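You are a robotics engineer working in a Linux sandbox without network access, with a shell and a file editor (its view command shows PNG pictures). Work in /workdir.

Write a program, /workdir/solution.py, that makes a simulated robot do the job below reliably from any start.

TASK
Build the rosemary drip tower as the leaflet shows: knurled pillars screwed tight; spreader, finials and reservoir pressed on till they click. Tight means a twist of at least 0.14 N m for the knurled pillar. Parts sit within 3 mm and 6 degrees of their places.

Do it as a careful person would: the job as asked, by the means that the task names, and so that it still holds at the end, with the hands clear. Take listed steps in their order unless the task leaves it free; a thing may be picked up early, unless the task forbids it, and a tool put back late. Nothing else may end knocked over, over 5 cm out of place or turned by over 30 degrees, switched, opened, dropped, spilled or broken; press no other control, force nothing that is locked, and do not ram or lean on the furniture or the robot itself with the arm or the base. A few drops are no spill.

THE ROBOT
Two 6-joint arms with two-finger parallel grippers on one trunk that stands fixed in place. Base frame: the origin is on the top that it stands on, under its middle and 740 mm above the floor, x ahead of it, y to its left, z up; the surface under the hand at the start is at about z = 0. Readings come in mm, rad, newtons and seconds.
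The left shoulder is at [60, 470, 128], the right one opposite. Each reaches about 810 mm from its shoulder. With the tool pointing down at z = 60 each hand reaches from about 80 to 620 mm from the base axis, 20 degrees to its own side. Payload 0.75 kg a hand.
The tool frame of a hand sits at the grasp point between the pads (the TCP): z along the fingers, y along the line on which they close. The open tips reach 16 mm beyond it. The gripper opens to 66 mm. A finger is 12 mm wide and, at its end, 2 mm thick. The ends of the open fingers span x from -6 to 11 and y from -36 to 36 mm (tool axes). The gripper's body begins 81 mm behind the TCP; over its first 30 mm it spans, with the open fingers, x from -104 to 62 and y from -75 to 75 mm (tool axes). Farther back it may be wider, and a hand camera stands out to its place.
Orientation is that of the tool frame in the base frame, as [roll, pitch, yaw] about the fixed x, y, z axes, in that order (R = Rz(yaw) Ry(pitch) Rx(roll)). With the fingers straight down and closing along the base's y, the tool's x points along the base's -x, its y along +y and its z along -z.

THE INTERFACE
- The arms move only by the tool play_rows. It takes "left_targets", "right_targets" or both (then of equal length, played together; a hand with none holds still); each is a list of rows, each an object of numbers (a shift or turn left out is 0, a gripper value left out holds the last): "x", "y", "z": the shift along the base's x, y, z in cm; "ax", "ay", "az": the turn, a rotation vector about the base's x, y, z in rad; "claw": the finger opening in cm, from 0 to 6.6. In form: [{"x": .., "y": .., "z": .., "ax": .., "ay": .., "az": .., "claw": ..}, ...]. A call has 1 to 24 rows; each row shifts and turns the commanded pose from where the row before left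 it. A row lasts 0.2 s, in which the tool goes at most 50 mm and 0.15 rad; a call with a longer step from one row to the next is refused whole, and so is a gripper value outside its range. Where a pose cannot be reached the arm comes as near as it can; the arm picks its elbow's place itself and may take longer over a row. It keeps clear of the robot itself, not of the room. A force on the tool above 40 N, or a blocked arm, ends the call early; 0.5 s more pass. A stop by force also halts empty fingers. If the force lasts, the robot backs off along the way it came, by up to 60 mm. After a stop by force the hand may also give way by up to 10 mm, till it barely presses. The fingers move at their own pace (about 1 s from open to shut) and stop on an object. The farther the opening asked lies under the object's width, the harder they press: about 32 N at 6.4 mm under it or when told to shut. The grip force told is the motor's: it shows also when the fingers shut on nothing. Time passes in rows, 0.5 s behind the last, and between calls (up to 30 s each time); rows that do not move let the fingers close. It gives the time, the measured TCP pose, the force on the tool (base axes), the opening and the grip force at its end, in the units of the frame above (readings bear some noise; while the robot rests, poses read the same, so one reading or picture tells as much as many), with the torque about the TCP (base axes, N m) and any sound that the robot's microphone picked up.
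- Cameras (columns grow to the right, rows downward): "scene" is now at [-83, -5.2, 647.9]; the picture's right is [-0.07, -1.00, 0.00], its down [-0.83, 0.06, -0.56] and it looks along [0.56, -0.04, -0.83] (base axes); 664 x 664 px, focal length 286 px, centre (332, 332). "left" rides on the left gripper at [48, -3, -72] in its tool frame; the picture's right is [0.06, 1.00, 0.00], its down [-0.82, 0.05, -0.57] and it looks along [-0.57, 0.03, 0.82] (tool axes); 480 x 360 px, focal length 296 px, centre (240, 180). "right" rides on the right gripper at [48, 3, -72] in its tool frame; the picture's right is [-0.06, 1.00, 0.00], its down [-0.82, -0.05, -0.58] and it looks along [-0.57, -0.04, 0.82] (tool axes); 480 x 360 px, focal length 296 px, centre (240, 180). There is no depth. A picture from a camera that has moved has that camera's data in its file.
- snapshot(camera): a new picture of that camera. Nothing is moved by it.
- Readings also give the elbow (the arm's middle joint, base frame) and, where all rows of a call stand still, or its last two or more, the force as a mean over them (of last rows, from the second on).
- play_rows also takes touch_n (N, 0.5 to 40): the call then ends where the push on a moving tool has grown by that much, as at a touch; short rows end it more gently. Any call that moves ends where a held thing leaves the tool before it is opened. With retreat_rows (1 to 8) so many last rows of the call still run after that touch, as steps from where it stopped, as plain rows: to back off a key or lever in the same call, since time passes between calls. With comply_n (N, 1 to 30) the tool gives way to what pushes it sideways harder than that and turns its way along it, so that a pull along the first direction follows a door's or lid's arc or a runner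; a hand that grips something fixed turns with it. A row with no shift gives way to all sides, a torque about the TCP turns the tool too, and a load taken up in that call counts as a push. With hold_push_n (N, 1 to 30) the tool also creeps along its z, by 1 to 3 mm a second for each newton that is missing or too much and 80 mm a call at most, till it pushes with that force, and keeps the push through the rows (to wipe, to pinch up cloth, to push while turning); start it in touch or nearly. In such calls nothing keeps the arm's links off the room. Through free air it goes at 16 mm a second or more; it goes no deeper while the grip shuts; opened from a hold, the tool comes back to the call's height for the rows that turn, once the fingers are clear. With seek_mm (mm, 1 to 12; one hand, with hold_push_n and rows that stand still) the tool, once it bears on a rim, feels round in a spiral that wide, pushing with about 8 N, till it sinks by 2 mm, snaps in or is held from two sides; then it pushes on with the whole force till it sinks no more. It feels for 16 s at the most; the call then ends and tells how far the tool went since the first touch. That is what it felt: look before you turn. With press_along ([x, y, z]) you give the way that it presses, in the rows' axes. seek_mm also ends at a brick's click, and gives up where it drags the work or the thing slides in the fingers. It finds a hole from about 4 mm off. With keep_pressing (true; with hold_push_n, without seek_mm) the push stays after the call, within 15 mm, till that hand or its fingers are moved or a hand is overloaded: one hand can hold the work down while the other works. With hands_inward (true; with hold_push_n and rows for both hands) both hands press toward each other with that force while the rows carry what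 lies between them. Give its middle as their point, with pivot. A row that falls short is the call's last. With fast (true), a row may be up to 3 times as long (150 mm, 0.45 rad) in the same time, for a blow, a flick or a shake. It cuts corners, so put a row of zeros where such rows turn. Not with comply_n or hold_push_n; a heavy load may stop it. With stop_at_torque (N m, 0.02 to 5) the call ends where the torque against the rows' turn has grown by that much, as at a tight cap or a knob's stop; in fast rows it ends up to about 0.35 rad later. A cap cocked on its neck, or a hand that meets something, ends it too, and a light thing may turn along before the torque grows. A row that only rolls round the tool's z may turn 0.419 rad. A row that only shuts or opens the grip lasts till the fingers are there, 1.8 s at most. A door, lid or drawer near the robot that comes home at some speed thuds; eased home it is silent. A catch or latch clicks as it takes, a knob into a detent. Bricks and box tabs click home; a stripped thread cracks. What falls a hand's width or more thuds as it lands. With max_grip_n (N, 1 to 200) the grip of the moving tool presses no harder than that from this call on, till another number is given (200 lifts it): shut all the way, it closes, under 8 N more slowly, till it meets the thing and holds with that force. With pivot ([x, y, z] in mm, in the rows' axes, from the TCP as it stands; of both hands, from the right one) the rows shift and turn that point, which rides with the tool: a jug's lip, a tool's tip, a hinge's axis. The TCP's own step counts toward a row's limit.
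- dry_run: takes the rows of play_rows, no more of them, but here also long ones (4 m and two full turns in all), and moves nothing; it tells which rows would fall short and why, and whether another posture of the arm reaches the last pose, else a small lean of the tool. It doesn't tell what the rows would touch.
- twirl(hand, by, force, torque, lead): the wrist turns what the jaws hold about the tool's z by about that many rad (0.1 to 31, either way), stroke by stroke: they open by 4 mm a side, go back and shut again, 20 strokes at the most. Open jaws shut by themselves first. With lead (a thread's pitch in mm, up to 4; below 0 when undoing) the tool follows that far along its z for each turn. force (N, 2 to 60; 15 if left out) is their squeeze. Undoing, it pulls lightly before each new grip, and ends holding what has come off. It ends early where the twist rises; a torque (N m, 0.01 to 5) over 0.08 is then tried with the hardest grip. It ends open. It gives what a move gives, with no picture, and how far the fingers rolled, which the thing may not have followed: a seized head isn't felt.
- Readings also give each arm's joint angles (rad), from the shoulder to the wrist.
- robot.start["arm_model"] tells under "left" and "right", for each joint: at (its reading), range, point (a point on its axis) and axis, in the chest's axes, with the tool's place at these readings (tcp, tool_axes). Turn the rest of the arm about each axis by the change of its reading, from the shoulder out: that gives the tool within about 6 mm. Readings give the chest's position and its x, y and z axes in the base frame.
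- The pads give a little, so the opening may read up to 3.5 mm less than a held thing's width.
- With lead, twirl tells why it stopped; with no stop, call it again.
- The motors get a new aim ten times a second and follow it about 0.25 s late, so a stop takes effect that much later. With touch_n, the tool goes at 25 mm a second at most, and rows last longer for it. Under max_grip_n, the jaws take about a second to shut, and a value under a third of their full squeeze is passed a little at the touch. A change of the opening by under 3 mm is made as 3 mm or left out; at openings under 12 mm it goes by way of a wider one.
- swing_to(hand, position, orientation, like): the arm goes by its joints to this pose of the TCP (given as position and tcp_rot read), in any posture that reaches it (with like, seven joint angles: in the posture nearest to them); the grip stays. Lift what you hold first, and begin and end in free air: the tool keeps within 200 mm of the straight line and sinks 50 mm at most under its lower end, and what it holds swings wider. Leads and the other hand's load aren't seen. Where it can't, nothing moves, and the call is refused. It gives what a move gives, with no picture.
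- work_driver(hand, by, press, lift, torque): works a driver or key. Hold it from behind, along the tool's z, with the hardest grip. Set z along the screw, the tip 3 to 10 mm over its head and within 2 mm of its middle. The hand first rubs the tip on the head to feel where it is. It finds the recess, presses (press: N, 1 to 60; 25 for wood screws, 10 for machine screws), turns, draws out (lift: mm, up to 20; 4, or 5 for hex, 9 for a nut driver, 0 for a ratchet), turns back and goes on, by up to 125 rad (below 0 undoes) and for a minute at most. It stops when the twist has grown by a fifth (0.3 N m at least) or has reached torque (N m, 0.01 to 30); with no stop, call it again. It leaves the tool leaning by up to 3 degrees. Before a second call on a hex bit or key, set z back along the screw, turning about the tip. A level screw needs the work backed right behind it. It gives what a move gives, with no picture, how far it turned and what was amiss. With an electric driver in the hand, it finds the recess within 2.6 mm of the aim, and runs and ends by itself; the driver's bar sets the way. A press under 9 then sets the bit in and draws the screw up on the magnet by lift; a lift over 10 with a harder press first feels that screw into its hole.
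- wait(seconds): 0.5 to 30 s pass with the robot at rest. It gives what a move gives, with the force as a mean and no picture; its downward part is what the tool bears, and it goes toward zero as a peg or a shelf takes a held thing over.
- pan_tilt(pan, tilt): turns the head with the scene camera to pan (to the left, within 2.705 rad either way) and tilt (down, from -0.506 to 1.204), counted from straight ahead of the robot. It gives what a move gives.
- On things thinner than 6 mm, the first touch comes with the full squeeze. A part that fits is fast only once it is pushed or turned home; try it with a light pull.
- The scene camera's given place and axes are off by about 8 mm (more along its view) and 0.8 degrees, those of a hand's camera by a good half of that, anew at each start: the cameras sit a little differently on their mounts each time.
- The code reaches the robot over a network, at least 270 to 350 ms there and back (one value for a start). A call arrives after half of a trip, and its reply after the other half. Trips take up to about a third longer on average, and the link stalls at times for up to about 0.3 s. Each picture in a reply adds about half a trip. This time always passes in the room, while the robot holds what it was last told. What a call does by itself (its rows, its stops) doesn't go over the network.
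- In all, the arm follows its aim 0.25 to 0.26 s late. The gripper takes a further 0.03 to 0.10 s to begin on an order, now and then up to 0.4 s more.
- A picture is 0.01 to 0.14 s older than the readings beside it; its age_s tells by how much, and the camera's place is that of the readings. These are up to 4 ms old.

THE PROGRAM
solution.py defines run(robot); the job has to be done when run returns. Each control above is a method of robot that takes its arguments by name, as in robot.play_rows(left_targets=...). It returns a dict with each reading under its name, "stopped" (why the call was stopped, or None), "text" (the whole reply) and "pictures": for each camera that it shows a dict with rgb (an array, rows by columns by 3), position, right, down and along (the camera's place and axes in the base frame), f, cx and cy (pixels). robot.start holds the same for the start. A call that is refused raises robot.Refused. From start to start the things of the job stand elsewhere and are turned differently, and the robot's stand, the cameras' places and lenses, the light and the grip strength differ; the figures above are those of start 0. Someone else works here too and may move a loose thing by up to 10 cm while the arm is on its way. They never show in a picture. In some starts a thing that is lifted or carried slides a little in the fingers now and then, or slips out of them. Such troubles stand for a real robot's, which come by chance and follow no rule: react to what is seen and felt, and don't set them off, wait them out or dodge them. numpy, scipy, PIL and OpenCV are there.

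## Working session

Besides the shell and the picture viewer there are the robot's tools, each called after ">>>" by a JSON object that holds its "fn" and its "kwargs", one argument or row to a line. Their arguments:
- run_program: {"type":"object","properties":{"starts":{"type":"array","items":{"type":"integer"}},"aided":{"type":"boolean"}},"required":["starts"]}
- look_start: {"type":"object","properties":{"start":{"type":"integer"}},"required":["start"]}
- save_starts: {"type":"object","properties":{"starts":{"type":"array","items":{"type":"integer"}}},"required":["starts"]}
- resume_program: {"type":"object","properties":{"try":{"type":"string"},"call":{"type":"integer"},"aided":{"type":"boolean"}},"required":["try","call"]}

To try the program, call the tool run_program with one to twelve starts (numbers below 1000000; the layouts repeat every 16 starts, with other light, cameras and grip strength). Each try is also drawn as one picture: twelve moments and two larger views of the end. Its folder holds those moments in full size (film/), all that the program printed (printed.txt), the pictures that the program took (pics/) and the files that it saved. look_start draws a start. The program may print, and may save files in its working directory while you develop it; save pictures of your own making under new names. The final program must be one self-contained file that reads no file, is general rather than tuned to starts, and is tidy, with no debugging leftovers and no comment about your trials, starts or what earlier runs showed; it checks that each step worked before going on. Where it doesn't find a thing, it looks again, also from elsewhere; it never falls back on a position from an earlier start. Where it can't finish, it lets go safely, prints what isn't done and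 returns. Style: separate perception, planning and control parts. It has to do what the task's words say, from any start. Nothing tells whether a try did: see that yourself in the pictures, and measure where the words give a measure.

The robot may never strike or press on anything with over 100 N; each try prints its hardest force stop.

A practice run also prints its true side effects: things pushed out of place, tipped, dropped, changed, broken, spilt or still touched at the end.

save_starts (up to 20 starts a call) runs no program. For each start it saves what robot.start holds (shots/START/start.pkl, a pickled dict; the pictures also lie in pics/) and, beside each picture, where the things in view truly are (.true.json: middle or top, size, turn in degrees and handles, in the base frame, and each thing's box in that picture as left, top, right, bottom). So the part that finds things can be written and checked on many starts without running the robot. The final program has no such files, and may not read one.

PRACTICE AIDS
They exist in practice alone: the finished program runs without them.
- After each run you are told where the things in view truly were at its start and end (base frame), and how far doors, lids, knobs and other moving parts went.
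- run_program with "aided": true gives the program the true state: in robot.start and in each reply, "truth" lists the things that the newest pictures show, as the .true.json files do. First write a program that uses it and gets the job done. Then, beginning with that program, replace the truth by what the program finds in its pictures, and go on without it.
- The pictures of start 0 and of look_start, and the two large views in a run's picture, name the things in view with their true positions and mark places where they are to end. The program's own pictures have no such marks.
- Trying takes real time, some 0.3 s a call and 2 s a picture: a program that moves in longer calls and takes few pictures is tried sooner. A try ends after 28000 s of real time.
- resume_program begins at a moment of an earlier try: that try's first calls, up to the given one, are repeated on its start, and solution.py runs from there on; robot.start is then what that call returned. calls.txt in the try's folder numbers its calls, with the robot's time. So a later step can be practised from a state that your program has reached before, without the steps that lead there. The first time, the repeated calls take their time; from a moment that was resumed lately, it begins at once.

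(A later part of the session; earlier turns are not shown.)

```bash
cd /workdir; wc -l src/*.py; cat fin mk
```

```text
   257 src/a_geometry.py
   144 src/b_kit.py
    74 src/c_arm.py
   227 src/d_picture.py
   207 src/e_world.py
   165 src/f_find.py
   218 src/g_sight.py
   348 src/h_plan.py
   212 src/i_control.py
   461 src/j_job.py
  2313 total
#!/usr/bin/env python3
# final build: src/*.py without dev lines -> solution.py
import glob,ast,re
out=[]
for f in sorted(glob.glob('/workdir/src/*.py')):
    L=[l for l in open(f).read().splitlines() if not l.strip().startswith('say(') and not l.rstrip().endswith('# dev')]
    out.append('\n'.join(L).strip('\n'))
txt='\n\n\n'.join(out)+'\n'; ast.parse(txt)
open('/workdir/solution.py','w').write(txt)
print(len(txt.splitlines()),'lines; longest',max(map(len,txt.splitlines())))
#!/bin/bash
# mk [resume-checkpoint] [stop-kind] : dev build
cd /workdir; { echo "import os; os.environ['OPENBLAS_NUM_THREADS']='1'"; cat src/*.py; echo "RESUME='${1:+/workdir/runs/$1.pkl}'; STOP='$2'; KEEP=${KEEP:-1}"; cat dev/tail.py $EXP; } > solution.py; python3 -c "import ast;ast.parse(open('solution.py').read())"
```

```bash
cd /workdir; cat src/f_find.py
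```

```text
# ======================================================================================
# Perception: finding things whose place is not known
# ======================================================================================

MAP_CORNER, MAP_CELL, MAP_SIZE = np.array([-80.0, -680]), 4.0, (200, 340)
CAMERA_DOUBT = covariance(0.8, 0.8, 0.005, 0.005)


@dataclass
class Sighting:
    kind: str
    pose: np.ndarray
    spread: np.ndarray = None
    support: float = 0.0

    @property
    def middle(self):
        return apply(self.pose, SHAPES[self.kind].middle)


def unexplained(world, picture):
    """The pixels that show neither the fingers nor a known thing in its own paint."""
    free = np.float32(picture.covered == 0)
    for body in world.present():
        for solid, points in zip(body.shape.solids, (apply(body.pose, s.corners) for s in body.shape.solids)):
            if solid.paint != "beech" and picture.depth(points).min() > 20:
                hull = cv2.convexHull(picture.project(points).round().astype(np.int32))
                (left, top), (right, bottom) = np.clip([hull[:, 0].min(0) - 2, hull[:, 0].max(0) + 3], 0, picture.size)
                if right > left and bottom > top:
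                    inside = cv2.fillConvexPoly(np.zeros((bottom - top, right - left), np.uint8), hull - [left, top], 1)
                    own = cv2.dilate(inside, None) & (likeness(picture.rgb[top:bottom, left:right], solid.paint) > 0.1)
                    free[top:bottom, left:right] *= 1 - own
    return free


def paint_map(world, pictures, paint, heights):
    """How well the pictures agree that the paint is at these heights above each cell of the table."""
    total, count = 0, 0.3
    rows, columns = np.ogrid[:MAP_SIZE[0], :MAP_SIZE[1]]
    for picture in pictures:
        seen = unexplained(world, picture)
        layers = np.dstack([likeness(picture.rgb, paint) * seen, seen])
        lens = np.array([[picture.focal, 0, picture.centre[0]], [0, picture.focal, picture.centre[1]], [0, 0, 1]])
        flat = 0
        for height in heights:
            plane = picture.pose[:3, :3].T @ np.c_[MAP_CELL * np.eye(3)[:, [1, 0]], [*MAP_CORNER, height] - picture.eye]
            flat = flat + cv2.warpPerspective(layers, lens @ plane, MAP_SIZE[::-1],
                                              flags=cv2.WARP_INVERSE_MAP | cv2.INTER_LINEAR)
        depth = np.float32(plane[2, 0] * columns + plane[2, 1] * rows + plane[2, 2])
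        weight = (depth > 40) * (300 / np.maximum(depth, 300)) ** 2 / len(heights)
        total, count = total + flat[..., 0] * weight, count + flat[..., 1] * weight
    return total / count


def likely_places(world, pictures, kind, floor):
    """Where blobs of the kind's paint and size lie, the clearest first, each with its heading."""
    solid = SHAPES[kind].solids[0]
    bulk = solid.corners[solid.corners[:, 0] > 0.8 * solid.high[0], 2]
    paint = paint_map(world, pictures, solid.paint, floor + bulk.min() + np.ptp(bulk) * np.array([0.15, 0.5, 0.9]))
    size = min(solid.high[1] * 1.5, solid.high[0]) / MAP_CELL
    blobs = cv2.GaussianBlur(paint, (0, 0), size / 2) - cv2.GaussianBlur(paint, (0, 0), 1.5 * size)
    peaks = np.argwhere((blobs == ndimage.maximum_filter(blobs, int(2 * size) + 3)) & (blobs > 0.04))
    for cell in sorted(peaks, key=lambda cell: -blobs[tuple(cell)]):
        cell, heading = (cell, 0) if SHAPES[kind].round else best_box(paint, cell, solid.high[:2] / MAP_CELL)
        spot = pose((*(MAP_CORNER + MAP_CELL * cell), floor), rot_z(heading))
        if not any(clashes(Sighting(kind, spot), body) for body in world.present()):
            yield spot


def best_box(paint, cell, half):
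    """The middle and heading of the box, over the given cell, that the paint fills best."""
    reach = int(np.hypot(*half)) + 4
    patch = cv2.getRectSubPix(paint.astype(np.float32), (4 * reach + 1,) * 2, cell[::-1].astype(float))
    offsets = np.moveaxis(np.mgrid[-reach:reach + 1, -reach:reach + 1], 0, -1)
    fits = []
    for heading in np.arange(0, np.pi, 3 * DEG):
        beyond = (abs(offsets @ rot_z(heading)[:2, :2]) - half).max(2)
        fill = cv2.matchTemplate(patch, np.float32(np.clip(-beyond, -1, 1) * (beyond < 3)), cv2.TM_CCORR) * (beyond < 0)
        fits.append((fill.max(), cell + offsets.reshape(-1, 2)[fill.argmax()], heading))
    return max(fits, key=lambda fit: fit[0])[1:]


@functools.cache
def toppled_poses(kind):
    """The poses, with the middle above the origin, in which a round part can rest on its side."""
    shape = SHAPES[kind]
    if not shape.round:
        return []
    section = np.vstack([solid.outline * [sign, 1] for solid in shape.solids for sign in (1, -1)]) - [0, shape.middle[2]]
    hull = cv2.convexHull(section.astype(np.float32))[:, 0].astype(float)
    poses = []
    for a, b in zip(hull, np.roll(hull, -1, 0)):
        outward, upward = unit(b - a)[::-1] * [1, -1]
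        lying = pose(UP * (a @ [outward, upward]), rot_y(np.arctan2(outward, -upward))) @ pose(-shape.middle)
        if outward > 0.1 and np.linalg.norm(b - a) > max(11, shape.radius):
            poses += [pose(R=rot_z(heading)) @ lying for heading in np.arange(0, 360, 30) * DEG]
    return poses


def best_views(world, pictures, middle, reach, but=None):
    """The pictures that show a place best and from different sides, each with its screens."""
    probes = middle + np.r_[np.eye(3), -np.eye(3)[:2], [UP / 2]] * 0.55 * reach
    rated = []
    for picture in pictures:
        clear = picture.shows(picture.project(probes))
        if clear.mean() > 0.6:
            screens = world.screens(picture, middle, reach, but)
            for shape, T in screens:
                clear &= ~shape.hides(apply(inverse(T), probes), apply(inverse(T), picture.eye), 0)
            rated.append([clear.mean() ** 3 / np.linalg.norm(picture.eye - middle), picture, screens])
    chosen = []
    while rated and len(chosen) < 3:
        rated.sort(key=lambda view: view[0])
        rating, picture, screens = rated.pop()
        if chosen and rating < 1 / 900:
            break
        chosen.append((picture, screens))
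        for view in rated:
            view[0] *= min(1, 0.6 + np.linalg.norm(unit(view[1].eye - middle) - unit(picture.eye - middle)))
    return chosen


def weigh(views, kind, T, spread):
    """Refines a guessed pose with each view in turn and tells how well they all support the result."""
    shape = SHAPES[kind]
    M = lever(np.eye(3), -T[:3, :3] @ shape.middle)
    spread, misses = M @ spread @ M.T, 0
    for picture, screens in views:
        match = match_shape(picture, shape, T, spread + CAMERA_DOUBT, screens)
        if match and match.support > 0.33:
            gain = spread @ np.linalg.inv(np.eye(6) + match.information @ (spread + CAMERA_DOUBT))
            T = nudged(T, gain @ (match.pull + match.information @ difference(match.pose, T)))
            spread = spread - gain @ match.information @ spread
        elif (misses := misses + 1) == min(2, len(views)):
            return Sighting(kind, T, spread)
    matches = [m for picture, screens in views if (m := match_shape(picture, shape, T, CAMERA_DOUBT / 2, screens))]
    weights = [m.support * m.share for m in matches]
    return Sighting(kind, T, spread, np.dot(weights, [m.support for m in matches]) / max(sum(weights), 0.45))


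def sighting_at(world, pictures, kind, spot, toppled):
    """The pose of a kind near a spot that the pictures support best; upright counts as likelier."""
    shape = SHAPES[kind]
    views = best_views(world, pictures, apply(spot, shape.middle), shape.reach)
    upright = weigh(views, kind, spot, covariance(6, 4, 0.002, 0.05 * (not shape.round)))
    others = []
    if 0.4 < upright.support < 0.82:
        others.append(weigh(views, kind, upright.pose, covariance(3, 4, 0.3, 0.05)))
    if toppled and upright.support < 0.75:
        rough = [weigh(views[:1], kind, spot @ T, covariance(8, 2, 0.02, 0.2)) for T in toppled_poses(kind)]
        rough.sort(key=lambda sighting: -sighting.support)
        others += [weigh(views, kind, guess.pose, covariance(3, 4, 0.08, 0.15)) for guess in rough[:4] if guess.support]
    return max([upright, *others], key=lambda sighting: sighting.support + 0.05 * (sighting is upright))


def clashes(a, b):
    """Whether two things would fill the same room."""
    if b.kind in HOLDERS:
        return False
    middle, shape = apply(inverse(b.pose), a.middle), SHAPES[b.kind]
    if shape.round and shape.radius < 40:
        return np.hypot(*middle[:2]) < shape.radius + 6 and -4 < middle[2] < shape.height + 2
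    return shape.distance(middle) < 1
```

```bash
cd /workdir; cat src/b_kit.py src/h_plan.py
```

```text
# ======================================================================================
# The kit: its shapes and colours
# ======================================================================================


def rod(paint, radius, bottom, top, bevel=0.0, at=(0, 0)):
    end = [(radius, top - bevel), (radius - bevel, top)] if bevel else [(radius, top)]
    return Lathe(paint, [(0, bottom), (radius, bottom), *end, (0, top)], at)


def tube(paint, inner, outer, bottom, top):
    return Lathe(paint, [(inner, bottom), (outer, bottom), (outer, top), (inner, top)], unseen=[0])


def cup(paint, inner, outer, floor, top):
    return Lathe(paint, [(0, 0), (outer, 0), (outer, top), (inner, top), (inner, floor), (0, floor)], unseen=[4])


def turned(paint, *outline, unseen=()):
    return Shape(Lathe(paint, outline, unseen=unseen))


def shelf(paint, hole):
    return Shape(Slab(paint, (-84.9, -27.9, 0), (84.9, 27.9, 8), [(0, 0, hole), (-SPAN, 0, 5.1), (SPAN, 0, 5.1)]))


SPAN = 68.0
PEGS = list(itertools.product((-75, 0, 75), (-70, 0, 70)))
DOME = [(9.35 * np.cos(a), 12.4 + 9.3 * np.sin(a)) for a in np.arange(6) * 15 * DEG]
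SHAPES = {
    "base": Shape(Slab("slate", (-94.3, -54.4, 0.5), (94.3, 54.4, 19.4)), tube("brass", 30.3, 33.8, 20, 24.5),
                  *[rod("steel", 3.8, 20, 33.5, 1.5, (x, 0)) for x in (-SPAN, SPAN)]),
    "saucer": Shape(cup("green", 25.6, 28.9, 4, 13.4)),
    "beaker": Shape(cup("glass", 21.7, 24.6, 3, 52)),
    "knurled pillar": turned("brass", (0, 0), (10.2, 0), (10.2, 15), (6.8, 15), (6.8, 61.6), (12, 61.6), (12, 87.5),
                             (11, 88.5), (4.3, 88.5), (4.3, 109), (3, 110.3), (0, 110.3)),
    "dark shelf": shelf("walnut", 20.7),
    "chamber": turned("glass", (0, 0), (17, 10.4), (20, 10.4), (20, 32.6), (26.1, 32.6), (26.1, 62.4), (22.8, 62.4),
                      (22.8, 35), (17, 35), (17, 13), (0, 13), unseen=[1, 3, 7, 8, 9]),
    "filter": turned("steel", (0, 0), (15.8, 0), (15.8, 5), (4, 5), (4, 68), (2.3, 69.8), (0, 69.8), unseen=[3]),
    "basket": Shape(tube("leaf", 5, 21.4, 0, 37.3)),
    "spreader": Shape(tube("mesh", 4.7, 17.9, 0, 10)),
    "plain pillar": Shape(rod("black", 8.9, 0, 82), rod("brass", 4.3, 82, 100, 1.2)),
    "pale shelf": shelf("maple", 8.6),
    "finial": turned("brass", (0, 0), (9.35, 0), *DOME, (0, 21.7)),
    "nozzle": turned("brass", (0, 0), (2, 0), (7.4, 8), (7.4, 17.5), (17.3, 17.5), (17.3, 28.5), (7.6, 28.5),
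                     (7.6, 46.1), (6, 47.8), (0, 47.8)),
    "ring": Shape(tube("red", 8.05, 15.95, 0, 8)),
    "squeezed ring": Shape(tube("red", 7.9, 15.15, 0, 7.8)),
    "reservoir": Shape(Lathe("glass", [(7.5, 12.5), (28, 12.5), (28, 55), (25.1, 55), (25.1, 15.5), (7.5, 15.5)],
                             unseen=[0, 4, 5]), tube("brass", 7.5, 18.3, 0, 12.5)),
    "lid": turned("walnut", (5.65, 0), (24, 0), (24, 7), (28, 7), (28, 15.3), (5.65, 15.3), unseen=[0, 1]),
    "stopper": turned("blue", (0, 0), (4.5, 0), (4.7, 11.5), (9, 11.5), (9, 22.8), (7.4, 24.9), (0, 24.9)),
    "board": Shape(Slab("beech", (-100, -100, 0), (105, 100, 8)), *[rod("beech", 3.5, 8, 17, at=at) for at in PEGS]),
    "rack": Shape(Slab("beech", (-115, -30, 0), (85, 30, 40), [(-77, 0, 21), (0, 0, 8.5), (60, 0, 5.5)])),
    "rails": Shape(*[Slab("beech", (x - 5, -40, 0), (x + 5, 116, 12)) for x in (-45, 45)]),
    "leaflet": Shape(Slab("paper", (0, -210, 0), (2, 210, 298))),
    "pole": Shape(rod("grey", 56, 0, 78), rod("grey", 36, 78, 230)),
    "arm stand": Shape(rod("grey", 106, 0, 20), rod("grey", 75, 20, 150), Slab("grey", (-200, -55, 0), (0, 55, 85))),
    "head": Shape(rod("grey", 1, -2, -1)),
}

# The height at which a part stands in its holder before the job.
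HOLDER_HEIGHTS = {"knurled pillar": 8, "plain pillar": 8, "dark shelf": 12, "pale shelf": 12, "nozzle": 22, "stopper": 28.4}
HOLDERS = {"board", "rack", "rails"}


@dataclass(frozen=True)
class Step:
    """A part goes on its host with its foot at a height above the host's.

    The two fit closely over the last depth of the way, and loosely over the lead-in before that.
    A part that clicks home then goes on by its travel; a sleeve or a plug drags all the way.
    """
    kind: str
    host: str
    height: float
    depth: float
    lead_in: float = 0.0
    count: int = 1
    fit: str = "loose"
    travel: float = 0.0

    @property
    def drags(self):
        return self.fit in ("sleeve", "plug")


STEPS = (
    Step("saucer", "base", 20, 4.5),
    Step("beaker", "saucer", 4.8, 8.6),
    Step("knurled pillar", "base", 24, 9.5, count=2, fit="screw"),
    Step("dark shelf", "knurled pillar", 88.3, 22),
    Step("chamber", "dark shelf", -24.4, 22, lead_in=11),
    Step("filter", "chamber", 13.3, 23, lead_in=27),
    Step("basket", "filter", 23, 47, fit="sleeve"),
    Step("spreader", "filter", 61.4, 8.5, fit="click", travel=1.5),
    Step("plain pillar", "knurled pillar", 96.3, 14, count=2),
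    Step("pale shelf", "plain pillar", 82, 18),
    Step("finial", "plain pillar", 91.7, 8.5, count=2, fit="click", travel=1.5),
    Step("nozzle", "pale shelf", -10, 12, lead_in=6),
    Step("ring", "nozzle", 28.4, 19.2),
    Step("reservoir", "nozzle", 37.3, 10, fit="click", travel=1.5),
    Step("lid", "reservoir", 48, 7),
    Step("stopper", "lid", 3.8, 11.5, fit="plug"),
)
BASE_TOP, THREAD_PITCH = 20.0, 1.3

# Where a part can be held: its width there, the place along it, and the height that the fingertips reach down to.
SHELF_HOLDS = [(55.8, x, -3) for x in (0, -27, 27, -62, 62)]
HOLDS = {"saucer": [(57.8, 0, 6.5)], "beaker": [(49.2, 0, 30)], "knurled pillar": [(24, 0, 66)],
         "dark shelf": SHELF_HOLDS, "chamber": [(52.2, 0, 40)], "filter": [(8, 0, 52)], "basket": [(42.8, 0, 29.5)],
         "spreader": [(35.8, 0, 2.8)], "plain pillar": [(17.8, 0, 55), (17.8, 0, 32)], "pale shelf": SHELF_HOLDS,
         "finial": [(18.7, 0, 3)], "nozzle": [(14.6, 0, 31)], "ring": [(31.9, 0, 2)], "reservoir": [(56, 0, 28)],
         "lid": [(56, 0, 8.8)], "stopper": [(17.8, 0, 14.5)]}
# The squeeze, in N, for parts that a full grip would squash.
GENTLE_GRIPS = {"ring": 4}
# Where a part can be pressed from above: the fingers' opening, the height at which their tips come to rest,
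# and the place across the tips (the tool's x) that bears.
PRESSES = {"basket": (24, 37.3, 7), "spreader": (18, 10, 6), "finial": (8, 20.8, 3.3), "reservoir": (38, 46.5, 3.3),
           "stopper": (6, 24.9, 7.5)}

# Ranges of hue (degrees), saturation and brightness (percent) in a picture balanced on the table's wood.
WOOD = np.array([146.0, 120, 85])
ANY_HUE = (-60, 300)
PAINTS = {
    "slate": [(ANY_HUE, (0, 18), (16, 42))],
    "brass": [((32, 46), (72, 100), (25, 100)), ((40, 48), (60, 100), (60, 100)), ((44, 60), (35, 100), (82, 100))],
    "steel": [(ANY_HUE, (0, 26), (50, 100))],
    "mesh": [(ANY_HUE, (0, 26), (0, 100))],
    "green": [((125, 160), (30, 100), (5, 58)), ((85, 160), (28, 100), (5, 26))],
    "glass": [((50, 200), (3, 22), (57, 100))],
    "walnut": [((8, 24), (22, 55), (22, 42)), ((15, 28), (42, 70), (12, 26))],
    "maple": [((35, 43), (28, 48), (70, 95)), ((36, 41), (45, 56), (45, 75))],
    "leaf": [((68, 100), (36, 80), (22, 85)), ((48, 75), (42, 80), (12, 36))],
    "black": [(ANY_HUE, (0, 65), (0, 23))],
    "red": [((-6, 9), (60, 100), (22, 90))],
    "blue": [((210, 228), (40, 85), (15, 80))],
    "grey": [(ANY_HUE, (0, 30), (0, 80))],
    "paper": [(ANY_HUE, (0, 20), (55, 100))],
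    "beech": [((25, 35), (42, 70), (28, 72))],
}


# ======================================================================================
# Planning: free room, routes and grips
# ======================================================================================

# The point between the pads, in the tool frame, that a held part's axis passes through.
PINCH, FINGERTIPS = np.array([3.3, 0, 11]), 16.0
CAMERA, GAZE = np.array([48.0, 0, -72]), np.array([-0.574, 0, 0.818])
# A finger's cross sections: z, least and greatest x, inner and outer y.
FINGER_SECTIONS = np.array([(-72, -22, 22, 7, 27), (-56, -27, 27, 7, 27), (-30, -19, 20, 4, 23),
                            (-5, -9, 12.5, 1, 12), (16, -1.6, 8.3, 0, 2)])
# Balls (x, y, z, radius) around the gripper's rail, camera, bracket and motor.
GRIPPER_BALLS = np.array([*[(x, y, -90, 21) for x in (-6, 6) for y in range(-60, 61, 20)], (50, 0, -75, 20),
                          (36, 0, -100, 24), (-50, 0, -118, 28), (-80, -6, -115, 28), (-80, 6, -115, 28),
                          (-70, 0, -142, 28), *[(0, 0, z, 38) for z in (-125, -160, -200)]], float)
BULKIER = {"leaflet": Shape(Slab("paper", (-5, -218, 0), (160, 218, 305))),
           "pole": Shape(rod("grey", 58, 0, 80), rod("grey", 42, 80, 660))}
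WALL_BEHIND_LEAFLET = 175
AMPLE, ROUTE_MARGIN, STAND_OFF = 40.0, 22.0, 55.0


class Mishap(Exception):
    """Something cannot be done as things stand, or went otherwise than planned."""


@functools.cache
def hand_balls(opening):
    balls = []
    for z in (16, 13, 9, 4, -2, -9, -17, -26, -36, -47, -59):
        low, high, inner, outer = (np.interp(z, FINGER_SECTIONS[:, 0], column) for column in FINGER_SECTIONS.T[1:])
        section = [(0, inner), (0.5, inner), (1, inner), (0.25, outer), (0.75, outer)]
        balls += [(low + share * (high - low), sign * (y + opening / 2), z, (16 - z) / 16)
                  for share, y in section for sign in (-1, 1)]
    return np.vstack([balls, GRIPPER_BALLS])


@functools.cache
def part_balls(kind):
    shape = SHAPES[kind]
    axes = [np.linspace(low + 3, high - 3, int((high - low) / 11) + 2) for low, high in zip(shape.low, shape.high)]
    grid = np.array(list(itertools.product(*axes)))
    distance = shape.distance(grid)
    return np.c_[grid, 0 * distance + 5][abs(distance + 2) < 6]


def forearm_points(frames):
    return frames[..., 2, None, :3, 3] + np.linspace(0, FOREARM, 7)[:, None] * frames[..., 2, None, :3, 2]


def rest_pose(side):
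    return pose((300, SHOULDER[side][1], 280), FINGERS_DOWN)


class Room:
    """Tells how near a hand, with what it carries, comes to the things around it while the other arm rests."""

    def __init__(self, world, hand, opening, load=None, but=()):
        self.hand, self.balls = hand, hand_balls(round(opening))
        if load:
            extra = part_balls(load.kind)
            self.balls = np.vstack([self.balls, np.c_[apply(load.local, extra[:, :3]), extra[:, 3]]])
        self.things = [(BULKIER.get(body.kind, body.shape), inverse(body.pose))
                       for body in world.present() if body is not load and body not in but]
        self.wall = min([body.pose[0, 3] + WALL_BEHIND_LEAFLET for body in world.all_of("leaflet")], default=np.inf)
        other, = set(SIDES) - {hand.side}
        frames = link_frames(other, joints_for(other, rest_pose(other)))
        self.other_arm = np.vstack([forearm_points(frames), apply(frames[-1], [-30 * UP, -110 * UP])])

    def gaps(self, postures):
        """A row for each posture: the gaps to the table, to the wall, to the other arm and to each thing."""
        frames = self.hand.frames_at(postures)
        tools = frames[:, -1] @ self.hand.flange
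        points = self.balls[:, :3] @ np.swapaxes(tools[:, :3, :3], 1, 2) + tools[:, None, :3, 3]
        points = np.concatenate([points, forearm_points(frames)], 1)
        radii = np.broadcast_to(np.r_[self.balls[:, 3], [40] * 7], points.shape[:2])
        bulky = radii[0] > 20
        apart = np.linalg.norm(points[:, bulky, None] - self.other_arm, axis=-1).min(2) - radii[:, bulky] - 90
        columns = [(points[..., 2] - radii).min(1), (self.wall - points[..., 0] - radii).min(1), apart.min(1)]
        for shape, back in self.things:
            local = apply(back, points)
            near = np.all(abs(local - shape.middle) < shape.high - shape.middle + AMPLE + radii[..., None], -1)
            gap = np.full(near.shape, AMPLE)
            if near.any():
                gap[near] = shape.distance(local[near]) - radii[near]
            columns.append(gap.min(1))
        return np.minimum(np.transpose(columns), AMPLE)


def sweep(side, a, b):
    """Roughly how far the hand's farthest point goes between two postures."""
    step = difference(forward(side, a), forward(side, b))
    return np.linalg.norm(step[:3]) + 110 * max(np.linalg.norm(step[3:]), abs(a - b).max())


def detours(side, q, top):
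    """Postures above the given one, and above it but drawn in toward the shoulder."""
    T = forward(side, q)
    inward = unit((SHOULDER[side] - T[:3, 3]) * LEVEL)
    heights = {max(height, T[2, 3]) for height in (top, 130, 190, 260, 340, 400)}
    poses = np.array([shifted(T, inward * draw + UP * (height - T[2, 3])) for height in heights for draw in (0, 90, 220)])
    return np.clip(joints_for(side, poses), JOINT_LOW + 0.1, JOINT_HIGH - 0.05)


def plan_route(room, start, goal):
    """Postures that lead to the goal with a margin to all things, which may narrow toward both ends."""
    side, ends = room.hand.side, np.array([start, goal])
    places, end_gaps = forward(side, ends)[:, :3, 3], room.gaps(ends)
    nodes = [np.vstack([q, detours(side, q, places[:, 2].max())]) for q in ends]

    @functools.cache
    def shortfall(*leg):
        a, b = (nodes[end][k] for end, k in leg)
        postures = np.linspace(a, b, int(sweep(side, a, b) / 22) + 2)
        away = np.linalg.norm(forward(side, postures)[:, None, :3, 3] - places, axis=2)
        wanted = np.minimum((end_gaps - 2 + 0.12 * away[..., None]).min(1), ROUTE_MARGIN)
        return (wanted - room.gaps(postures)).max()

    def length(pair):
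        way = np.array([start, nodes[0][pair[0]], nodes[1][pair[1]], goal])
        return np.linalg.norm(np.diff(way, axis=0) * [4, 4, 3, 2, 2, 1], axis=1).sum() + 0.01 * sum(pair)

    pairs = sorted(itertools.product(*(range(len(group)) for group in nodes)), key=length)
    for allowed in (0, 6, 13):
        for i, j in pairs:
            if all(shortfall(*leg) <= allowed for leg in (((0, 0), (0, i)), ((1, j), (1, 0)), ((0, i), (1, j)))):
                return [nodes[0][i]] * (i > 0) + [nodes[1][j]] * (j > 0) + [goal]
    raise Mishap(f"the {side} hand finds no free way")


def backed(T, distance):
    return T @ pose(-UP * distance)


def strain(q):
    """A cost for postures near the joints' limits or with a twisted wrist; infinite beyond the limits."""
    nearness = np.maximum(1 - leeway(q) / [0.2, 0.1, 0.4, 0.2, 0.4, 0.3], 0) ** 2 * [2, 2, 3, 2, 1.5, 2]
    return np.where(leeway(q).min(-1) > 0, nearness.sum(-1) + 0.4 * q[..., 3] ** 2 + 0.15 * q[..., 5] ** 2, np.inf)


def best_stop(room, tools, lift, stand_off=STAND_OFF):
    """The cost and the pose of the best tool pose that the hand can leave both backward and upward."""
    ways = np.stack([tools, *[backed(tools, stand_off * share) for share in (0.4, 1)], tools, tools], 1)
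    ways[:, 3:, 2, 3] += lift * np.array([0.4, 1])
    postures = room.hand.readings_for(ways)
    costs = np.where(np.ptp(postures, axis=1).max(1) < 1.0, strain(postures).max(1), np.inf)
    fit = np.isfinite(costs)
    if fit.any():
        gaps = room.gaps(postures[fit].reshape(-1, 6)).reshape(fit.sum(), ways.shape[1], -1).min(1)
        costs[fit] += np.where(gaps.min(1) > 0.4, 8 * (np.maximum(1 - gaps / 20, 0) ** 2).sum(1), np.inf)
    return costs.min(), tools[costs.argmin()]


def spins(kind):
    """The turns of a part that leave it looking the same."""
    return np.array([pose(R=rot_z(a * DEG)) for a in range(0, 360, 15 if SHAPES[kind].round else 180)])


@dataclass
class Grip:
    """The tool's pose in the frame of the part that it holds."""
    tool: np.ndarray
    width: float
    cost: float

    @property
    def opening(self):
        return min(self.width + 18, FULLY_OPEN)


def reaching_down(along, lowest, slant):
    """The tool's pose, in a part's frame, in which the fingertips reach down to the given height."""
    return pose((along, 0, lowest + 5 * (abs(np.sin(slant)) + np.cos(slant))), hand_axes(0, slant)) @ pose(-PINCH)


@functools.cache
def grips(kind):
    """The ways to hold a part, the handiest first: upright, near its middle, with its foot in the camera's view."""
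    found = []
    for (width, along, lowest), degrees in itertools.product(HOLDS[kind], (-75, -50, -30, -15, 0, 12, 24, 33, 41, 48, 55, 75)):
        tool = reaching_down(along, lowest, degrees * DEG)
        foot = apply(inverse(tool), (along, 0, 0)) - CAMERA
        unseen = np.clip(12 - np.arctan2(-foot[0], foot[2]) / DEG, 0, 15) / 5
        found.append(Grip(tool, width, ((degrees - 8) / 26) ** 2 + (along / 27) ** 2 + unseen))
    return sorted(found, key=lambda grip: grip.cost)


@dataclass
class Carry:
    """A hand, its grip, and the tool's poses where it takes a part and where it sets it down."""
    hand: Hand
    grip: Grip
    pick: np.ndarray
    place: np.ndarray
    cost: float


PICK_LIFT = 35.0


def plan_carry(world, body, start, seat, lift, shunned=()):
    """The best way to take a part from the start to the seat in one hand, or None. Shunned picks are left out."""
    best, limit = None, np.inf
    for grip, hand in itertools.product(grips(body.kind), world.hands.values()):
        if grip.cost >= limit:
            break
        room = Room(world, hand, grip.opening, but=[body])
        picks = start @ spins(body.kind) @ grip.tool
        picks = picks[[not any(side == hand.side and np.linalg.norm(difference(T, bad) * np.repeat([0.01, 1], 3)) < 0.3
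                               for side, bad in shunned) for T in picks]]
        pick_cost, pick = best_stop(room, picks, PICK_LIFT) if len(picks) else (np.inf, None)
        if grip.cost + pick_cost < limit:
            place_cost, place = best_stop(room, seat @ spins(body.kind) @ grip.tool, lift, 35)
            if grip.cost + pick_cost + place_cost < limit:
                limit = grip.cost + pick_cost + place_cost
                best = Carry(hand, grip, pick, place, limit)
    return best


def free_spots(world, body):
    """A few places on the table, spread out in front of the robot, where a part has room to stand."""
    spots = np.array(list(itertools.product(range(100, 480, 20), range(-400, 401, 20), [0.0])))
    room = np.min([BULKIER.get(other.kind, other.shape).distance(apply(inverse(other.pose), spots + 5 * UP))
                   for other in world.present() if other is not body], 0) - body.shape.radius
    chosen = []
    for k in np.argsort(abs(spots[:, 1]) / 12 - np.minimum(room, 45)):
        if room[k] > 8 and all(flat_distance(spots[k], spot) > 110 for spot in chosen):
            chosen.append(spots[k])
    return chosen[:6]


def laid_at(spot, body, R):
    """The pose in which a part that is turned that way touches the table at the spot."""
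    lowest = min((solid.corners @ R[2]).min() for solid in body.shape.solids)
    return pose(spot - R @ body.shape.middle * LEVEL - UP * lowest, R)


def plan_stopover(world, body, seat, shunned):
    """A carry to a free spot from which the part can be taken on to its seat, or None."""
    ways = [rot_z(a * DEG) for a in ((0,) if body.shape.round else (0, 90))]
    ways += [rot_z(a * DEG) @ body.pose[:3, :3] for a in range(0, 360, 60) if tilt_of(body.pose) > 30 * DEG]
    for R, spot in itertools.product(ways, free_spots(world, body)):
        stop = laid_at(spot, body, R)
        carry = plan_carry(world, body, body.pose, stop, PICK_LIFT, shunned)
        if carry and plan_carry(world, body, stop, seat.pose, seat.clearing):
            return carry


def plan_set_down(world, hand, body):
    """A pose in which a hand can leave its part on the table: standing if that can be done, else lying."""
    room, spots = Room(world, hand, min(hand.opening + 18, FULLY_OPEN), but=[body]), free_spots(world, body)
    for R in (np.eye(3), FINGERS_DOWN @ body.local[:3, :3]):
        stops = np.array([laid_at(spot, body, rot_z(a * DEG) @ R) for spot in spots for a in range(0, 360, 30)])
        for rise in (0, 4, 10):
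            cost, tool = best_stop(room, pose(UP * rise) @ stops @ inverse(body.local), PICK_LIFT)
            if cost < np.inf:
                return tool
    raise Mishap(f"there is no place to set the {body.kind} down")


class Seat:
    """Where a step's part belongs: on one host, or midway on two."""

    def __init__(self, step, hosts, along=0.0):
        self.step, self.hosts, self.along, self.base = step, hosts, along, hosts[0].root
        self.carrier = hosts[0] if len(hosts) == 1 else self.base
        self.clearing = step.depth + step.lead_in + 15

    @property
    def pose(self):
        mouths = [apply(host.pose, (self.along, 0, self.step.height + self.step.depth)) for host in self.hosts]
        return pose(np.mean(mouths, 0) - UP * self.step.depth, rot_z(heading_of(mouths[-1] - mouths[0])))

    def is_blocked_by(self, body):
        return np.linalg.norm((body.pose - self.pose)[:3, 3]) < 30

    def holds(self, body):
        """Whether a part sits in the seat, or, being a push fit, needs but a push."""
        x, y, z = (body.pose - self.pose)[:3, 3]
        high, askew = (self.step.depth - 2, 15 * DEG) if self.step.drags else (2.2, 4.5 * DEG)
        return np.hypot(x, y) < 3.5 and z < high and tilt_of(body.pose) < askew


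class Guess:
    """Where, around its expected place, an opening may still be after the tries that missed it."""

    CELL, CATCH = 0.25, 0.8
    OFFSETS = np.moveaxis(np.mgrid[-20:21, -20:21], 0, -1) * CELL

    def __init__(self, likeliest):
        self.chance = (1 + ((self.OFFSETS - likeliest[:2]) ** 2).sum(2) / 3) ** -2

    def missed(self, offset):
        self.chance *= 1 - 0.85 * np.exp(-((self.OFFSETS - offset[:2]) ** 2).sum(2) / (2 * self.CATCH ** 2))

    def best(self):
        caught = ndimage.gaussian_filter(self.chance, self.CATCH / self.CELL, mode="constant")
        return np.r_[self.OFFSETS.reshape(-1, 2)[caught.argmax()], 0]


def plan_twist(world, pillar):
    """The hand that best stands upright over a pillar, and its pose in the pillar's frame with the wrist wound back."""
    options = []
    for hand in world.hands.values():
        q = hand.readings_for(pose(apply(pillar.pose, UP * (HOLDS[pillar.kind][0][2] + FINGERTIPS)), FINGERS_DOWN))
        options.append((strain(q * [1, 1, 1, 1, 1, 0]), hand, inverse(pillar.pose) @ hand.pose_at(np.r_[q[:5], -2.6])))
    cost, hand, grip = min(options, key=lambda option: option[0])
    if cost == np.inf:
        raise Mishap("no hand can stand over the pillar")
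    return hand, grip


def plan_press(world, body):
    """The hand that best sets its fingertips on a part, and its pose then in the part's frame."""
    opening, height, across = PRESSES[body.kind]
    options = []
    for hand, degrees in itertools.product(world.hands.values(), range(0, 41, 8)):
        tips = pose(UP * height, hand_axes(0, degrees * DEG)) @ pose((-across, 0, -FINGERTIPS))
        cost, tool = best_stop(Room(world, hand, opening, but=[body, body.carrier]), body.pose @ spins(body.kind) @ tips, 22, 22)
        options.append((cost + (degrees / 14) ** 2, hand, inverse(body.pose) @ tool))
    cost, hand, tool = min(options, key=lambda option: option[0])
    if cost == np.inf:
        raise Mishap(f"no hand can press on the {body.kind}")
    return hand, tool


def sweep_view(side, inward, distance, height, slant, turn=0):
    """A pose on an arc around the shoulder; angles count from straight ahead toward the other arm."""
    place = SHOULDER[side] * LEVEL + rot_z(INWARD[side] * inward) @ [distance, 0, height]
    return pose(place, hand_axes(INWARD[side] * (inward + turn), slant))


def clear_view(room, T):
    """The pose, or the lowest one above it, in which the hand is well clear of all things."""
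    side = room.hand.side
    postures = joints_for(side, np.array([raised(T, rise) for rise in range(0, 240, 30)]))
    postures = np.clip(postures, JOINT_LOW + 0.15, JOINT_HIGH - 0.05)
    for q in postures[room.gaps(postures).min(1) > ROUTE_MARGIN / 2]:
        return room.hand.pose_at(q)
    raise Mishap("there is no room for the camera")


def view_of(side, point, inward, slant, distance, lowest):
    """A pose within reach whose camera looks at the point as nearly from the given side and distance as it can."""
    axes = hand_axes(bearing(side, point) + INWARD[side] * inward, slant)
    T = pose(point, axes) @ pose(-CAMERA - GAZE * distance)
    q = joints_for(side, raised(T, max(lowest - T[2, 3], 0)))
    return forward(side, np.clip(q, JOINT_LOW + 0.15, JOINT_HIGH - 0.05))
```

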